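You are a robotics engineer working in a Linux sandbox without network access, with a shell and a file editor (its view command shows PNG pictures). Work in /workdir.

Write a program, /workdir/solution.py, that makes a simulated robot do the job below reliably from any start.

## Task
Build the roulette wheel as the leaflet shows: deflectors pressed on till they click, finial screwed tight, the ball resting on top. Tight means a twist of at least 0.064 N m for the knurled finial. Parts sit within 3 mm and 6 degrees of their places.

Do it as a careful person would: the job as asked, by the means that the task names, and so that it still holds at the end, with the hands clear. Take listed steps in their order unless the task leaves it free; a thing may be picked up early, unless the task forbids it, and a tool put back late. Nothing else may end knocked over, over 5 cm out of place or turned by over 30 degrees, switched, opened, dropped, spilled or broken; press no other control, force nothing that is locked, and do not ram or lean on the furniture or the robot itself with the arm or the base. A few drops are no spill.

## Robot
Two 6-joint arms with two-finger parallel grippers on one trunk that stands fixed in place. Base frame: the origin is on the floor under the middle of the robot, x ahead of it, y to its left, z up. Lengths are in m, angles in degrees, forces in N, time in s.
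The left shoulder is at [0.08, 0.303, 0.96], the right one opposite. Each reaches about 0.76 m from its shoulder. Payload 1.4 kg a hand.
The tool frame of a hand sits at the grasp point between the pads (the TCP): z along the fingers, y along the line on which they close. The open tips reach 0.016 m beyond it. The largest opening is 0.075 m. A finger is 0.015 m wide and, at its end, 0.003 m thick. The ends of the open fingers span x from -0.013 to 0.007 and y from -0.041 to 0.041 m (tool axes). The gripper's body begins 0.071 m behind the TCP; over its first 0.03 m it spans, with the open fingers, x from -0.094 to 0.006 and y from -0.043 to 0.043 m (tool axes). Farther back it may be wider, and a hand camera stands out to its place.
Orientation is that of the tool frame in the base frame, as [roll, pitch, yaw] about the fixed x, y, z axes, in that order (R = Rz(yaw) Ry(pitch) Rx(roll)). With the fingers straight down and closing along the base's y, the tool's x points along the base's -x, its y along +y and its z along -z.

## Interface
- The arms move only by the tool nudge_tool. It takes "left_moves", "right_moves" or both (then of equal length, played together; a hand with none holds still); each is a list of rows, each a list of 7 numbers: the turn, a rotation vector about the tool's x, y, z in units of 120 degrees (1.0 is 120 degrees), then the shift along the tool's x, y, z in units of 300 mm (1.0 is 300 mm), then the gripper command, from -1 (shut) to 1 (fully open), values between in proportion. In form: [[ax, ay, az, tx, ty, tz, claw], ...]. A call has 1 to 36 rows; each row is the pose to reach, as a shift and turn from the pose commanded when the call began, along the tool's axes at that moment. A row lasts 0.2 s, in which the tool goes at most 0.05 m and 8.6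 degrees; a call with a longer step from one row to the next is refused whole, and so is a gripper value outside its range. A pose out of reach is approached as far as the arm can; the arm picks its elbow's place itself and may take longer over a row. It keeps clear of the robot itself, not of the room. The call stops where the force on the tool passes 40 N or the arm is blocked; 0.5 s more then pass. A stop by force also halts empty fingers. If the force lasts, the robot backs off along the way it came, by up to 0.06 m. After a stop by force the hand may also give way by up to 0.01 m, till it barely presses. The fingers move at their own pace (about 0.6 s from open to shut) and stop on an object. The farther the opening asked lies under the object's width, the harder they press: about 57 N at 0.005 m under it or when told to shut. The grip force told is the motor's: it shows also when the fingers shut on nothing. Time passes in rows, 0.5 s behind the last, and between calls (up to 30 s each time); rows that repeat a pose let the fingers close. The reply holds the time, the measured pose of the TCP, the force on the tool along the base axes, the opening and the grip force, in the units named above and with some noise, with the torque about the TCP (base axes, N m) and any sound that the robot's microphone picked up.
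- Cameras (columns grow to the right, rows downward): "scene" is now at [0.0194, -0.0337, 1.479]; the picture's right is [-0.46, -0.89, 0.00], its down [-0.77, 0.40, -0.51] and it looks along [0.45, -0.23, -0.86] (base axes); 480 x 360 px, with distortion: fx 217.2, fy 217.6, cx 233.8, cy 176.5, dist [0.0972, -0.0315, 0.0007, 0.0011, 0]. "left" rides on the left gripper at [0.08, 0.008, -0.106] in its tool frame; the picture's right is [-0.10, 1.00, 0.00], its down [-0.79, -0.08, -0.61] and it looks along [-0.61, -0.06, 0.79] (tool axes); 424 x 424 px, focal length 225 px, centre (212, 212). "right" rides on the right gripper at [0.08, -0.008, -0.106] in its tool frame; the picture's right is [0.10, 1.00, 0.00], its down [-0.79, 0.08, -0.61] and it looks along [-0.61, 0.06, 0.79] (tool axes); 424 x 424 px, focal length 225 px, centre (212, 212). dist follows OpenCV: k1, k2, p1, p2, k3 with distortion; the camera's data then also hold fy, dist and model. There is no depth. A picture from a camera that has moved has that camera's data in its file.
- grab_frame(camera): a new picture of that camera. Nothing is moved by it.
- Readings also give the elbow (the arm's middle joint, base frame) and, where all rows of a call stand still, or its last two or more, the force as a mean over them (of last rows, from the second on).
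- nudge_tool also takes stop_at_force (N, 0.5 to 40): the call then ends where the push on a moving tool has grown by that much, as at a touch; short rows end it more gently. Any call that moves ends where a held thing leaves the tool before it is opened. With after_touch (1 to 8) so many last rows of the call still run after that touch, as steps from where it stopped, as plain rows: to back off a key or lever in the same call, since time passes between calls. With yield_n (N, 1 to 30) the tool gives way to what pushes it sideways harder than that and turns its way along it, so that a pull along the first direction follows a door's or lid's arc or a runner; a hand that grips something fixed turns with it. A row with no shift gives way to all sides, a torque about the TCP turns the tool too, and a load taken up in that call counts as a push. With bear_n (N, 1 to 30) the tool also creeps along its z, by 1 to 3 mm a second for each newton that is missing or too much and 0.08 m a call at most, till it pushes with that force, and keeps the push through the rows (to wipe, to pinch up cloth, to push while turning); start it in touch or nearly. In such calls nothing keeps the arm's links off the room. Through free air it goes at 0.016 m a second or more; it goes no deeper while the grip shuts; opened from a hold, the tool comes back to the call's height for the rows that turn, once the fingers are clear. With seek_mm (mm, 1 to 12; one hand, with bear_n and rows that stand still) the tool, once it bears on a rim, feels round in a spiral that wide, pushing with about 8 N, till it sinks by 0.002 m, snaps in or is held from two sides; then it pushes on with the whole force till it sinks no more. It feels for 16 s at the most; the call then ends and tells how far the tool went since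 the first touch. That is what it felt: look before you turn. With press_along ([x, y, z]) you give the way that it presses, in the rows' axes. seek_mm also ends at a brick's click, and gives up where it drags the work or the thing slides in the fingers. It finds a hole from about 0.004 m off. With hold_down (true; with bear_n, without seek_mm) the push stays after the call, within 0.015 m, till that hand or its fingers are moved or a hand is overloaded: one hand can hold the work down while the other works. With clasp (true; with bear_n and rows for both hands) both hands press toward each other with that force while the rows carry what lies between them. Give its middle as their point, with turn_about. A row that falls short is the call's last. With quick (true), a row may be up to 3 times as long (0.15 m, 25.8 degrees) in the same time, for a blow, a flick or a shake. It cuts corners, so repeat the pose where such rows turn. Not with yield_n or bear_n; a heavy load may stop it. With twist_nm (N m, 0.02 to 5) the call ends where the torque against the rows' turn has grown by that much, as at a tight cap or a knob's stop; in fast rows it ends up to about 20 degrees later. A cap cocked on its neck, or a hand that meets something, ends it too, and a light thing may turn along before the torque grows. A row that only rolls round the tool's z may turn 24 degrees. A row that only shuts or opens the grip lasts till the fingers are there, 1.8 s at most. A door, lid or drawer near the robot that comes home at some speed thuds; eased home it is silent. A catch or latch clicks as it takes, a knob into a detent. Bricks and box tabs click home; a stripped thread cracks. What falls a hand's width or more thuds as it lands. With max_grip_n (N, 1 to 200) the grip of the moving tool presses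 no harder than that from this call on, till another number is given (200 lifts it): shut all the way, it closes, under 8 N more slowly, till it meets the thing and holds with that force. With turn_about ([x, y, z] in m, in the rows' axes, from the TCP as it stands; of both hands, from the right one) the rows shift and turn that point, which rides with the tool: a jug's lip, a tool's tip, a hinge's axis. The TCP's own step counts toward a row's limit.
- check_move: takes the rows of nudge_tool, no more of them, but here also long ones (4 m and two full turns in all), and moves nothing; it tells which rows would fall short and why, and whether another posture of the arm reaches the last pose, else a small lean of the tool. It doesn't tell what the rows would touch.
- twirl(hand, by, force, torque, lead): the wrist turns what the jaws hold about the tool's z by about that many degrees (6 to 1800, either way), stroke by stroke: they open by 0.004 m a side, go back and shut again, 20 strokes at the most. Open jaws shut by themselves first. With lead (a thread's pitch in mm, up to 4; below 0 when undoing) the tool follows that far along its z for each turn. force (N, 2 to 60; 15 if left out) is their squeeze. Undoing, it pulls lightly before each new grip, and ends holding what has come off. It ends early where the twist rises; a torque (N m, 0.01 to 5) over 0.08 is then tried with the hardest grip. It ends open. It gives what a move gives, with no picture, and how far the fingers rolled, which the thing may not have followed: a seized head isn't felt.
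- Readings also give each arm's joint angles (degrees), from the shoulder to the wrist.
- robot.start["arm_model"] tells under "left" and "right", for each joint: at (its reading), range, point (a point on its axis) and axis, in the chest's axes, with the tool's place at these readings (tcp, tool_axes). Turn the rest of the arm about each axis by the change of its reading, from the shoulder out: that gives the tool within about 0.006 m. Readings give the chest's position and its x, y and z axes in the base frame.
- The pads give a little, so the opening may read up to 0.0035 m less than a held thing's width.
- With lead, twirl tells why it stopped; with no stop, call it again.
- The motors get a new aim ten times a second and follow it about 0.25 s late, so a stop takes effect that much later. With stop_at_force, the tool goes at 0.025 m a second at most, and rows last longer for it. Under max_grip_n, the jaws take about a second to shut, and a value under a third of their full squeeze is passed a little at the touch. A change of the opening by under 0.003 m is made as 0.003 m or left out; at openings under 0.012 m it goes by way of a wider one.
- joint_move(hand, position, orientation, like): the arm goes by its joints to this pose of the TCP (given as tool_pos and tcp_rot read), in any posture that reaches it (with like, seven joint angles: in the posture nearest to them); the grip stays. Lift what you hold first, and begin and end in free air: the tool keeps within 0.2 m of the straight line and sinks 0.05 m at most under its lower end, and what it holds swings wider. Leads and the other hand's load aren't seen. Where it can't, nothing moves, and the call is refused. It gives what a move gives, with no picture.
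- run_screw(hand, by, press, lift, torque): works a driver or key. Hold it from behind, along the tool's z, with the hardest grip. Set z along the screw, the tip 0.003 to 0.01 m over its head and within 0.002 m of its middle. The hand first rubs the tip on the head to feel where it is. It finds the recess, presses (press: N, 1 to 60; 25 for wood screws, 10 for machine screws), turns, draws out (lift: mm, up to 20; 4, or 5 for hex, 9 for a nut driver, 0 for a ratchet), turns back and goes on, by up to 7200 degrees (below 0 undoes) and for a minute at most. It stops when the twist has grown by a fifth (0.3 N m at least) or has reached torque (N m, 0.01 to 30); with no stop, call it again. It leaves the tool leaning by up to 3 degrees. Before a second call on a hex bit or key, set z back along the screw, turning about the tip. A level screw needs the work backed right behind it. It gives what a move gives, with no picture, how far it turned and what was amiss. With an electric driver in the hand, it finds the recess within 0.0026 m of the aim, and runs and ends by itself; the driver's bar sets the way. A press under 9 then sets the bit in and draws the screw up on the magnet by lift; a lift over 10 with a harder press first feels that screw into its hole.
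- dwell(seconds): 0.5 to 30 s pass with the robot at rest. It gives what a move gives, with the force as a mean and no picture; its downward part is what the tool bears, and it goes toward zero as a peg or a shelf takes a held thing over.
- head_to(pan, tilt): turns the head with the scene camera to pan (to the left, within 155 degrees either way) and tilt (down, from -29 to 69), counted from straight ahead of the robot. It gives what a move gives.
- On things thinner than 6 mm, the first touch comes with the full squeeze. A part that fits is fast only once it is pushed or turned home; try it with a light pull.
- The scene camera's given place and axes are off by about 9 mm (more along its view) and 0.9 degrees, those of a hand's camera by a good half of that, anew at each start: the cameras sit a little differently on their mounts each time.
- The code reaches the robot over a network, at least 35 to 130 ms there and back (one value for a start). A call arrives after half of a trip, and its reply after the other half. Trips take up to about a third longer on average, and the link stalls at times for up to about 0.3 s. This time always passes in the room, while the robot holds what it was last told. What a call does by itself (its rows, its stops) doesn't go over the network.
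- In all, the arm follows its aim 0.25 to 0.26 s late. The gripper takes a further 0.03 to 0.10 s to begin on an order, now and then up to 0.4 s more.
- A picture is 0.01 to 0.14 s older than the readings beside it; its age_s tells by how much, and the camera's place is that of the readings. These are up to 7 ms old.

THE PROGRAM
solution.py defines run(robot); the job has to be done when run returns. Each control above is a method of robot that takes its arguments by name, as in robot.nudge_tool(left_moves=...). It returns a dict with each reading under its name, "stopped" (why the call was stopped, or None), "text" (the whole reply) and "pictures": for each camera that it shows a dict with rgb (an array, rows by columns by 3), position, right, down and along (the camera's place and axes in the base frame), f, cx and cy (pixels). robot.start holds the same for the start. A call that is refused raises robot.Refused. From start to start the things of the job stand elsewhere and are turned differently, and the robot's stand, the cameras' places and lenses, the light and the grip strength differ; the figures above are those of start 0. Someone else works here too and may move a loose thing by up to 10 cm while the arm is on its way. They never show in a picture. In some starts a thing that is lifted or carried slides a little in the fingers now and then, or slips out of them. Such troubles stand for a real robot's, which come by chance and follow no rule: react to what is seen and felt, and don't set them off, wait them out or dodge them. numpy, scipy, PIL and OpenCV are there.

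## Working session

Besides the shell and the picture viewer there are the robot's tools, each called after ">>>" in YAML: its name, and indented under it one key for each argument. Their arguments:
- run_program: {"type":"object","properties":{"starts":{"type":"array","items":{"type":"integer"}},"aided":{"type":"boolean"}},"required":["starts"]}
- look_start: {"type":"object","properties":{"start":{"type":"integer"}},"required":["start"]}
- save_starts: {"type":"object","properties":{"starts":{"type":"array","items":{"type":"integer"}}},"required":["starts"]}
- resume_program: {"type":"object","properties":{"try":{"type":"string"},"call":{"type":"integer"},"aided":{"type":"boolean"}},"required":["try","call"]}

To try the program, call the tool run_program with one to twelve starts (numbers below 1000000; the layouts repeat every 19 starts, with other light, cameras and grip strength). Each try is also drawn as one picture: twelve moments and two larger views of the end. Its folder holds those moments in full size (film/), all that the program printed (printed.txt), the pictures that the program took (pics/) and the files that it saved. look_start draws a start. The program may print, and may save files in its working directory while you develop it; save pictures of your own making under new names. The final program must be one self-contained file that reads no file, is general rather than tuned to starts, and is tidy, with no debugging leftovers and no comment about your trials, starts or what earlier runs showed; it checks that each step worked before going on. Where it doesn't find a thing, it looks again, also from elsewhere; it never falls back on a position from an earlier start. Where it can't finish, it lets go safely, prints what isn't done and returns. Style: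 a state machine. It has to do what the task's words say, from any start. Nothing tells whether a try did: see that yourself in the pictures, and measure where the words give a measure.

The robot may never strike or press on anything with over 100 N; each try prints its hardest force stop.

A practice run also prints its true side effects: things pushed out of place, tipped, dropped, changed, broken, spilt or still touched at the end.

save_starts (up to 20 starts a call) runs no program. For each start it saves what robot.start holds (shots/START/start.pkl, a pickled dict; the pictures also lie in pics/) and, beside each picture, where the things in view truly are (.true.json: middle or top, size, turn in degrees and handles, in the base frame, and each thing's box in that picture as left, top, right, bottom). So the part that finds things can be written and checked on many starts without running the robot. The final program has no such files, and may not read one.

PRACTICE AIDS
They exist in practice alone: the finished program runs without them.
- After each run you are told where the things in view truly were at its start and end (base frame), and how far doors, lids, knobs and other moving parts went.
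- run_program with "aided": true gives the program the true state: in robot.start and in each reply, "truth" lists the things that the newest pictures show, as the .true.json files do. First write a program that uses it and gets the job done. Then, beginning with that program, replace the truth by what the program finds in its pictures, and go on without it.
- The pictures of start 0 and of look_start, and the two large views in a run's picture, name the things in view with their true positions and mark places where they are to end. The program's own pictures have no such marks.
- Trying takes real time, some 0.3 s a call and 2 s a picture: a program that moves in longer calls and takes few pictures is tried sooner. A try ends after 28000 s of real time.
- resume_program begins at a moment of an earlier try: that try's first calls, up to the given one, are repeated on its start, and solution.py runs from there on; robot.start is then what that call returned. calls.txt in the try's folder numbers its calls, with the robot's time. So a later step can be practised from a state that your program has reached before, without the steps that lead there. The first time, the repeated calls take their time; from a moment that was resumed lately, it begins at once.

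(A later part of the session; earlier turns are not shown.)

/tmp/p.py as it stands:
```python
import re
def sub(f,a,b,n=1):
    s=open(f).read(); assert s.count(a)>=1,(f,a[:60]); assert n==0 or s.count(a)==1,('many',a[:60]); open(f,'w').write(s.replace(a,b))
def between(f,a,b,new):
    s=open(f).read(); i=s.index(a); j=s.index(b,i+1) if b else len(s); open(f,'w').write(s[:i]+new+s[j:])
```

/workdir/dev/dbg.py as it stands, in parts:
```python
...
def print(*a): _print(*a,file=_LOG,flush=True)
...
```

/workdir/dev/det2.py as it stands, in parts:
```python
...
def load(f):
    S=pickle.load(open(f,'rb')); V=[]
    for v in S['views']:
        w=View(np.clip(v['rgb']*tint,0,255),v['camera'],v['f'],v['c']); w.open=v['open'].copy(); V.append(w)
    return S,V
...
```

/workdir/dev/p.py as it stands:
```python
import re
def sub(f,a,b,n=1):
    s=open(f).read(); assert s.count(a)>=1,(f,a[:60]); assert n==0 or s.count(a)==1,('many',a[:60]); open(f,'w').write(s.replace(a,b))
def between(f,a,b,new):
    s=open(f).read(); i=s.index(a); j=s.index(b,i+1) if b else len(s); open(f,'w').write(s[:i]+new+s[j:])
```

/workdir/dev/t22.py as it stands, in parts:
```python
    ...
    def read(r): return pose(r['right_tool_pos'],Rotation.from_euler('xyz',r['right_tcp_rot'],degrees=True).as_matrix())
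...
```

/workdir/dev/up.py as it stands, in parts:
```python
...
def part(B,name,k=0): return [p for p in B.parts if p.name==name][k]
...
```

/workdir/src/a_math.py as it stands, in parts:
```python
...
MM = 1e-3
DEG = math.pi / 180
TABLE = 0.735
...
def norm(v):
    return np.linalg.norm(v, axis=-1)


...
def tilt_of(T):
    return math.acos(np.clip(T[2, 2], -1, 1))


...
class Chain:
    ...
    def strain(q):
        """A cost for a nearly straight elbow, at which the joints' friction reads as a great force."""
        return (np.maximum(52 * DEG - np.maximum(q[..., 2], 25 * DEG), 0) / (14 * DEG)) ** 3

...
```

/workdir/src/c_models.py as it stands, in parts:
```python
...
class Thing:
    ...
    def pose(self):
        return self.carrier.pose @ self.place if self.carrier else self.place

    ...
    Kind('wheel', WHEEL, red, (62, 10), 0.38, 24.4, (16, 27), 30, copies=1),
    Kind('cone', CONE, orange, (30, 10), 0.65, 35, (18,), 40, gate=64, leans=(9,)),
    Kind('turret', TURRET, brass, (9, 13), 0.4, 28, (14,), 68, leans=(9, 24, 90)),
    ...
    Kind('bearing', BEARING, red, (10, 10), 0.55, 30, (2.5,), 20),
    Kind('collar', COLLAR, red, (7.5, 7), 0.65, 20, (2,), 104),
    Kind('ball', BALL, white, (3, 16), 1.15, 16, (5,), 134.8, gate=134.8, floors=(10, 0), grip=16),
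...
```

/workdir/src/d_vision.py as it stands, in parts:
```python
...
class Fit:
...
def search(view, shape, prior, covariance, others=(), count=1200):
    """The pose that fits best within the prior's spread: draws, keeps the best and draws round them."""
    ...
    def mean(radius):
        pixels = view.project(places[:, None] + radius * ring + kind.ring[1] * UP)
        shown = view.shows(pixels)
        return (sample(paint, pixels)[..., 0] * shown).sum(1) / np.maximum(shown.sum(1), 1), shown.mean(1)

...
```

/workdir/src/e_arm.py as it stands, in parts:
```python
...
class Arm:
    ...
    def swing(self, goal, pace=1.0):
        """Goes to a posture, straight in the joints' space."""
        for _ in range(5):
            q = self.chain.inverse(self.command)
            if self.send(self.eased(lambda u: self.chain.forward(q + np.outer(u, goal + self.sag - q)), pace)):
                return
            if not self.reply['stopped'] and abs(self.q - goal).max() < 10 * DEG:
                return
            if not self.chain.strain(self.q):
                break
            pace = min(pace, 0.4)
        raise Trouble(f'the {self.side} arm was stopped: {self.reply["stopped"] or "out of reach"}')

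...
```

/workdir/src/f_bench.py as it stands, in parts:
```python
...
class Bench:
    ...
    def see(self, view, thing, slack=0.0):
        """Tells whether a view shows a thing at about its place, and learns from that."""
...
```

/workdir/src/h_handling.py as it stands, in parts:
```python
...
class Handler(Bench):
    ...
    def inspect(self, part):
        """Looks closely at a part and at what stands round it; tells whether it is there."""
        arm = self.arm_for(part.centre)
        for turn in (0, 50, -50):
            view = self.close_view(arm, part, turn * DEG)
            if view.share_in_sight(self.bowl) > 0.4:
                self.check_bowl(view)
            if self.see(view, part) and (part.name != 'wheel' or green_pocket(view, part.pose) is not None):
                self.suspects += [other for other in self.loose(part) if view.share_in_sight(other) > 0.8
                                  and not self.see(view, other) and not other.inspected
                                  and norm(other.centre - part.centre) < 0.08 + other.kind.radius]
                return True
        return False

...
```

```bash
cd /workdir; cat > /tmp/t4.py <<'E'
import pickle,numpy as np
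R=pickle.load(open('/tmp/jag0.pkl','rb'))+pickle.load(open('/tmp/jag1.pkl','rb'))
np.set_printoptions(linewidth=200,suppress=True,precision=2)
for name in ('deflector','cross'):
  for lo,hi in ((0.14,0.26),(0.26,0.5)):
    S=[r for r in R if r[2]==name and lo<r[4]<hi and (r[3]<0.014 or r[3]>0.03)]; y=np.array([r[3]<0.014 for r in S])
    raw=np.array([r[6] for r in S]); b=np.array([r[7] for r in S]); pair=np.minimum(b[:,:24],b[:,24:]).max(1); mx=np.maximum(b.max(1),0)
    def worst(r,k):
        e,ang=r[8],r[9]; w=np.cos(2*(ang[:,None]-np.arange(8)*np.pi/8)).clip(0)**k; return ((e@w)/(w.sum(0)+1e-6)).min()
    def sect(r): return min(r[8][r[10]==k].mean() if (r[10]==k).any() else 0 for k in range(4))
    wo=np.array([worst(r,1) for r in S]); se=np.array([sect(r) for r in S]); neg=np.array([np.minimum(r[8],0).mean() for r in S])
    F={'raw':raw,'raw-max':raw-mx,'raw-pair':raw-pair,'raw-.5max':raw-.5*mx,'raw-.5max-.5pair':raw-.5*mx-.5*pair,'raw-mean':raw-b.mean(1),'worstdir':wo,'sector':se,'raw+wo-max':(raw+wo)/2-mx,'raw+wo-.5max':(raw+wo)/2-.5*mx,'raw+se-.5max':(raw+se)/2-.5*mx,'all':(raw+wo+se)/3-.5*mx}
    print(name,lo,hi,y.sum(),(~y).sum())
    for k,f in F.items():
        t=np.percentile(f[y],[0.5,2,5,50]); print('  %-18s'%k,t,'false above:',[(f[~y]>x).sum() for x in t[:3]])
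E
python3 /tmp/t4.py
```

```text
deflector 0.14 0.26 1233 236
  raw                [0.26 0.39 0.45 0.64] false above: [np.int64(97), np.int64(37), np.int64(17)]
  raw-max            [0.03 0.15 0.22 0.42] false above: [np.int64(123), np.int64(39), np.int64(14)]
  raw-pair           [0.14 0.25 0.34 0.54] false above: [np.int64(111), np.int64(38), np.int64(8)]
  raw-.5max          [0.15 0.28 0.34 0.53] false above: [np.int64(100), np.int64(31), np.int64(12)]
  raw-.5max-.5pair   [0.1  0.21 0.28 0.48] false above: [np.int64(104), np.int64(35), np.int64(12)]
  raw-mean           [0.24 0.37 0.43 0.6 ] false above: [np.int64(83), np.int64(17), np.int64(8)]
  worstdir           [-0.8  -0.65 -0.42  0.25] false above: [np.int64(236), np.int64(235), np.int64(221)]
  sector             [-0.05  0.06  0.16  0.42] false above: [np.int64(186), np.int64(67), np.int64(27)]
  raw+wo-max         [-0.36 -0.26 -0.16  0.22] false above: [np.int64(222), np.int64(208), np.int64(154)]
  raw+wo-.5max       [-0.23 -0.12 -0.02  0.32] false above: [np.int64(222), np.int64(200), np.int64(104)]
  raw+se-.5max       [-0.01  0.14  0.21  0.42] false above: [np.int64(156), np.int64(31), np.int64(13)]
  all                [-0.12 -0.02  0.05  0.31] false above: [np.int64(198), np.int64(78), np.int64(21)]
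deflector 0.26 0.5 685 254
  raw                [0.2  0.3  0.35 0.58] false above: [np.int64(176), np.int64(130), np.int64(95)]
  raw-max            [-0.02  0.08  0.15  0.36] false above: [np.int64(179), np.int64(117), np.int64(75)]
  raw-pair           [0.12 0.21 0.27 0.47] false above: [np.int64(158), np.int64(108), np.int64(71)]
  raw-.5max          [0.1  0.2  0.26 0.47] false above: [np.int64(171), np.int64(120), np.int64(73)]
  raw-.5max-.5pair   [0.06 0.16 0.21 0.42] false above: [np.int64(151), np.int64(106), np.int64(68)]
  raw-mean           [0.19 0.27 0.33 0.54] false above: [np.int64(157), np.int64(114), np.int64(76)]
  worstdir           [-0.86 -0.64 -0.4   0.08] false above: [np.int64(252), np.int64(247), np.int64(222)]
  sector             [-0.07 -0.01  0.1   0.33] false above: [np.int64(193), np.int64(152), np.int64(65)]
  raw+wo-max         [-0.42 -0.29 -0.18  0.11] false above: [np.int64(239), np.int64(209), np.int64(165)]
  raw+wo-.5max       [-0.25 -0.16 -0.06  0.21] false above: [np.int64(238), np.int64(207), np.int64(148)]
  raw+se-.5max       [-0.03  0.05  0.14  0.35] false above: [np.int64(186), np.int64(111), np.int64(49)]
  all                [-0.12 -0.06 -0.01  0.21] false above: [np.int64(189), np.int64(141), np.int64(90)]
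cross 0.14 0.26 326 5
  raw                [0.32 0.37 0.43 0.66] false above: [np.int64(0), np.int64(0), np.int64(0)]
  raw-max            [0.13 0.22 0.29 0.47] false above: [np.int64(0), np.int64(0), np.int64(0)]
  raw-pair           [0.19 0.3  0.34 0.56] false above: [np.int64(0), np.int64(0), np.int64(0)]
  raw-.5max          [0.23 0.3  0.36 0.57] false above: [np.int64(0), np.int64(0), np.int64(0)]
  raw-.5max-.5pair   [0.16 0.26 0.31 0.52] false above: [np.int64(0), np.int64(0), np.int64(0)]
  raw-mean           [0.21 0.33 0.37 0.59] false above: [np.int64(0), np.int64(0), np.int64(0)]
  worstdir           [0.07 0.15 0.24 0.5 ] false above: [np.int64(0), np.int64(0), np.int64(0)]
  sector             [0.04 0.2  0.25 0.5 ] false above: [np.int64(0), np.int64(0), np.int64(0)]
  raw+wo-max         [0.   0.12 0.19 0.41] false above: [np.int64(0), np.int64(0), np.int64(0)]
  raw+wo-.5max       [0.1  0.2  0.27 0.49] false above: [np.int64(0), np.int64(0), np.int64(0)]
  raw+se-.5max       [0.13 0.21 0.28 0.49] false above: [np.int64(0), np.int64(0), np.int64(0)]
  all                [0.07 0.18 0.25 0.47] false above: [np.int64(0), np.int64(0), np.int64(0)]
cross 0.26 0.5 278 5
  raw                [0.12 0.19 0.31 0.58] false above: [np.int64(1), np.int64(1), np.int64(0)]
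  raw-max            [0.   0.07 0.16 0.41] false above: [np.int64(1), np.int64(1), np.int64(1)]
  raw-pair           [0.07 0.1  0.22 0.48] false above: [np.int64(1), np.int64(1), np.int64(0)]
  raw-.5max          [0.07 0.14 0.23 0.5 ] false above: [np.int64(1), np.int64(1), np.int64(0)]
  raw-.5max-.5pair   [0.04 0.09 0.2  0.44] false above: [np.int64(1), np.int64(1), np.int64(0)]
  raw-mean           [0.09 0.15 0.25 0.51] false above: [np.int64(1), np.int64(1), np.int64(0)]
  worstdir           [-0.17 -0.05  0.04  0.36] false above: [np.int64(5), np.int64(3), np.int64(0)]
  sector             [-0.09  0.01  0.07  0.42] false above: [np.int64(3), np.int64(1), np.int64(1)]
  raw+wo-max         [-0.13 -0.07  0.05  0.31] false above: [np.int64(4), np.int64(3), np.int64(0)]
  raw+wo-.5max       [-0.03  0.02  0.12  0.38] false above: [np.int64(3), np.int64(1), np.int64(0)]
  raw+se-.5max       [-0.04  0.05  0.14  0.42] false above: [np.int64(3), np.int64(1), np.int64(1)]
  all                [-0.05  0.02  0.1   0.37] false above: [np.int64(3), np.int64(1), np.int64(0)]
```

```bash
cd /workdir; cat > dev/t_lay.py <<'E'
import glob,pickle,numpy as np,os,re
L={}
for d in sorted(glob.glob('/workdir/runs/06[13]*'))+sorted(glob.glob('/workdir/runs/04[4-7]*')):
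    st=int(d.split('start')[-1])%19
    if st in L or not os.path.exists(d+'/log.pkl'): continue
    s,log,_=pickle.load(open(d+'/log.pkl','rb')); K=[]
    def note(T):
        for t in T:
            if not re.search('roulette|spacer|bearing|wheel|cone|turret|cross|collar|finial|deflector|stand',t['name']): continue
            same=[k for k in K if k['name']==t['name']]
            if len(same)<(4 if 'defl' in t['name'] else 1) and all(np.linalg.norm(np.subtract(k['centre'],t['centre']))>0.005 for k in same): K.append(t)
    note(s.get('truth') or [])
    for n,kw,r,_ in log:
        if 'max_grip_n' in kw: break
        note(r.get('truth') or [])
    L[st]=K
pickle.dump(L,open('/workdir/dev/layouts.pkl','wb'))
R={'cone':49,'turret':18,'cross':45,'collar':10,'finial':13,'deflector':12.7,'spacer':11,'bearing':15,'wheel':85,'stand':16,'bowl':139}
for st in sorted(L):
    K=[(next((k for k in R if k in t['name']),None),np.array(t['centre'])*1e3,t) for t in L[st]]; K=[k for k in K if k[0]]
    print(st,len(L[st]),[(n,t['tilt'],int(c[2]-735)) for n,c,t in K if t['tilt']],'|',[(a[0],b[0],int(np.linalg.norm((a[1]-b[1])[:2])-R[a[0]]-R[b[0]])) for i,a in enumerate(K) for b in K[:i] if np.linalg.norm((a[1]-b[1])[:2])<R[a[0]]+R[b[0]]+8])
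E
python3 dev/t_lay.py
```

```text
0 16 [] | []
1 16 [('cone', 7, 20)] | [('cross', 'cone', -25)]
2 16 [] | [('cross', 'turret', 4)]
3 16 [('cone', 7, 20)] | [('cross', 'cone', -10), ('deflector', 'cone', -14)]
4 16 [] | []
6 16 [] | []
7 16 [] | []
8 16 [('turret', 28, 19)] | [('cross', 'turret', -39)]
9 15 [('cone', 9, 21)] | [('cross', 'cone', -10), ('deflector', 'cone', 1)]
10 16 [('turret', 23, 18)] | [('deflector', 'turret', -11)]
11 16 [('cone', 8, 21), ('turret', 20, 17), ('cross', 1, 6)] | [('cross', 'turret', -3), ('deflector', 'cone', -22)]
12 16 [('cone', 7, 20)] | [('cross', 'cone', -25)]
13 16 [] | []
14 16 [] | []
15 16 [('finial', 90, 13)] | [('finial', 'cross', -20)]
16 16 [] | []
17 16 [('cone', 10, 23), ('cross', 1, 6)] | [('cross', 'cone', -51)]
18 16 [('cone', 7, 20)] | [('cross', 'cone', -17)]
```

```bash
cd /workdir; cat > /tmp/e.py <<'E'
exec(open('dev/p.py').read())
sub('src/e_arm.py','''            if not self.chain.strain(self.q):
''','''            if not self.chain.strain(self.q) or 'left the tool' in str(self.reply['stopped']):
''')
sub('src/h_handling.py','''            if self.see(view, part) and (part.name != 'wheel' ''','''            if self.see(view, part, 0.05) and (part.name != 'wheel' ''')
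C='src/c_models.py'
sub(C,'''40, gate=64, leans=(9,)),''','''40, gate=64, leans=(9,), floors=(0, 10)),''')
sub(C,'''0.65, 20, (2,), 104),''','''0.65, 20, (2,), 104, leans=(24, 40)),''')
sub(C,'''        return tilt_of(self.pose) > 4 * DEG and self.name != 'ball\'''','''        """Whether it lies on its side or on something else."""
        return self.name != 'ball' and (tilt_of(self.pose) > 4 * DEG or self.pose[2, 3] > TABLE + 5 * MM)''')
E
python3 /tmp/e.py; grep -n "askew" src/*.py | cut -c1-170
```

```text
src/c_models.py:206:    def askew(self):
src/f_bench.py:322:        confirmed = votes.count(True) > 1 and not part.askew
src/h_handling.py:67:                if other.askew and other.centre[2] > part.centre[2] and other.hides(points, part.centre + UP).any()]
src/h_handling.py:148:        away = max(0.04 + part.kind.radius * (gives is None), (2 * part.kind.radius + 0.01) * part.askew)
src/h_handling.py:167:                  if not part.askew or part.carrier is self.bowl]
src/h_handling.py:192:        cone = next((part for part in self.loose() if part.name == 'cone' and not part.askew), None)
src/h_handling.py:308:        if part.askew:
src/h_handling.py:313:        part.came_from = None if threaded or part.askew else part.pose
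src/z_machine.py:48:        return State.SURVEY if first and missing > sum(part.askew for part in self.loose()) else State.CHOOSE
src/z_machine.py:65:            if part.askew:
```

```bash
cd /workdir && ls && wc -l src/*.py && cat mk.sh && diff -r dev/bak/s048 src | head -100
```

```text
__pycache__
dev
layouts.txt
mk.sh
pics
runs
shots
solution.py
src
start0
   215 src/a_math.py
     4 src/a_trace.py
   154 src/b_shapes.py
   208 src/c_models.py
   357 src/d_vision.py
   298 src/e_arm.py
   355 src/f_bench.py
   394 src/h_handling.py
   262 src/k_fitting.py
   171 src/z_machine.py
  2418 total
#!/bin/bash
# usage: mk.sh [dev files...]   builds solution.py
cd /workdir
cat src/[a-z]_*.py > solution.py
for f in "$@"; do cat dev/$f.py >> solution.py; done
python3 -m py_compile solution.py && wc -l solution.py
diff -r dev/bak/s048/c_models.py src/c_models.py
6a7
> RIM_RADIUS, RIM_BASE, RIM_WIDTH = 130.5 * MM, 55 * MM, 17 * MM
186c187
<     Kind('cone', CONE, orange, (30, 10), 0.65, 35, (18,), 40, gate=64, leans=(9,)),
---
>     Kind('cone', CONE, orange, (30, 10), 0.65, 35, (18,), 40, gate=64, leans=(9,), floors=(0, 10)),
190c191
<     Kind('collar', COLLAR, red, (7.5, 7), 0.65, 20, (2,), 104),
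---
>     Kind('collar', COLLAR, red, (7.5, 7), 0.65, 20, (2,), 104, leans=(24, 40)),
206c207,208
<         return tilt_of(self.pose) > 4 * DEG and self.name != 'ball'
---
>         """Whether it lies on its side or on something else."""
>         return self.name != 'ball' and (tilt_of(self.pose) > 4 * DEG or self.pose[2, 3] > TABLE + 5 * MM)
diff -r dev/bak/s048/e_arm.py src/e_arm.py
231c231
<             if not self.chain.strain(self.q):
---
>             if not self.chain.strain(self.q) or 'left the tool' in str(self.reply['stopped']):
diff -r dev/bak/s048/f_bench.py src/f_bench.py
20c20
<         self.bowl_found = False
---
>         self.bowl_found, self.bowl_places = False, []    # where it stood before it was drawn aside
diff -r dev/bak/s048/h_handling.py src/h_handling.py
11c11
<     grasp: tuple = None
---
>     grasp: tuple = None        # An index into the part's grasps; for the bowl, the hand's pose in its frame.
24c24
<     GAP, RAIL, FAR, RELAY_COST = 6 * MM, 0.045, 0.72, 0.7
---
>     GAP, RAIL, FAR, RELAY_COST, MOST_SHIFT = 6 * MM, 0.045, 0.72, 0.7, 0.038
51c51
<             room = np.where(slack > 3 * DEG, 1.0, 0.0)
---
>             room = np.where(slack > DEG, 1.0, 0.0)
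56c56,57
<             posture = 0.1 * abs(q[0, :, 5]) + np.maximum(25 * DEG - slack, 0) + 0.3 * arm.chain.strain(q).max(0)
---
>             posture = (0.1 * abs(q[0, :, 5]) + np.maximum(25 * DEG - slack, 0) + 5 * np.maximum(3 - slack / DEG, 0)
>                        + 0.3 * arm.chain.strain(q).max(0))
220a222,224
>     def take_cost(self, parts, without=()):
>         return min(self.take_costs(arm, part, without).min() for arm in self.arms for part in parts)
> 
223c227
<         for part in parts:
---
>         for part in parts if np.isinf(self.take_cost(parts)) else ():
226c230
<                 if any(np.isfinite(self.take_costs(arm, part, without)).any() for arm in self.arms):
---
>                 if np.isfinite(self.take_cost([part], without)):
228a233,263
>     def rim_grips(self, pull, effort):
>         """For each arm, the best way to hold the bowl by the part of its rim that goes ahead."""
>         turn, side, pitch = grid(steps(40, 10), [-90, 90], [-15, 0, 15, 30]).T * DEG
>         R = hand_axes(heading(pull) + turn + side, pitch)
>         tips = pos(self.bowl.pose) + RIM_RADIUS * level(heading(pull) + turn) + RIM_BASE * UP
>         hands = pose(tips - TIP * R[..., 2], R)
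>         free = self.room(hands, RIM_WIDTH + 2 * self.GAP, self.things()) > MM
>         for arm in self.arms:
>             q = arm.joints_for(np.array([hands, raised(hands, 0.04), pose(pull) @ hands]))
>             costs = effort + 4 * abs(turn) + abs(pitch) + arm.chain.strain(q).max(0)
>             costs[~free | (arm.chain.slack(q).min(0) < 8 * DEG)] = np.inf
>             yield Carry(costs.min(), self.bowl, arm, inv(self.bowl.pose) @ hands[costs.argmin()],
>                         pose(pull) @ self.bowl.pose)
> 
>     def plan_shift(self, parts, seats):
>         """A way to draw the bowl a little aside, if it bars all grasps of the parts or a seat is out of reach."""
>         def effort():
>             return self.take_cost(parts) + max(min(self.seat_costs(arm, parts[0], seat).min() for arm in self.arms)
>                                                for seat in seats)
> 
>         now, carries = self.bowl.pose, [Carry(np.inf)]
>         others = [thing for thing in self.things(self.bowl) if not thing.carrier]
>         pulls = self.MOST_SHIFT * level(np.arange(0, 360, 20) * DEG) + [*self.bowl_places, pos(now)][0] - pos(now)
>         for pull in pulls * [1, 1, 0] if np.isinf(effort()) else ():
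>             self.bowl.place = pose(pull) @ now
>             cost = effort() if clearance(apply(self.bowl.pose, BARE_BOWL.points), others) > 0.01 else np.inf
>             self.bowl.place = now
>             if np.isfinite(cost):
>                 carries += self.rim_grips(pull, cost)
>         return min(carries, key=lambda carry: carry.cost)
> 
238c273
<             if self.see(view, part) and (part.name != 'wheel' or green_pocket(view, part.pose) is not None):
---
>             if self.see(view, part, 0.05) and (part.name != 'wheel' or green_pocket(view, part.pose) is not None):
314a350,371
>         arm.rise(0.04)
> 
>     def shift(self, carry):
>         """Draws the bowl along the table by its rim.  The soft arm trails, so it pulls on till it is there."""
>         arm, tips = carry.arm, pose([0, 0, TIP])
>         self.calibrate(arm)
>         self.travel(arm, raised(self.bowl.pose @ carry.grasp, 0.04))
```

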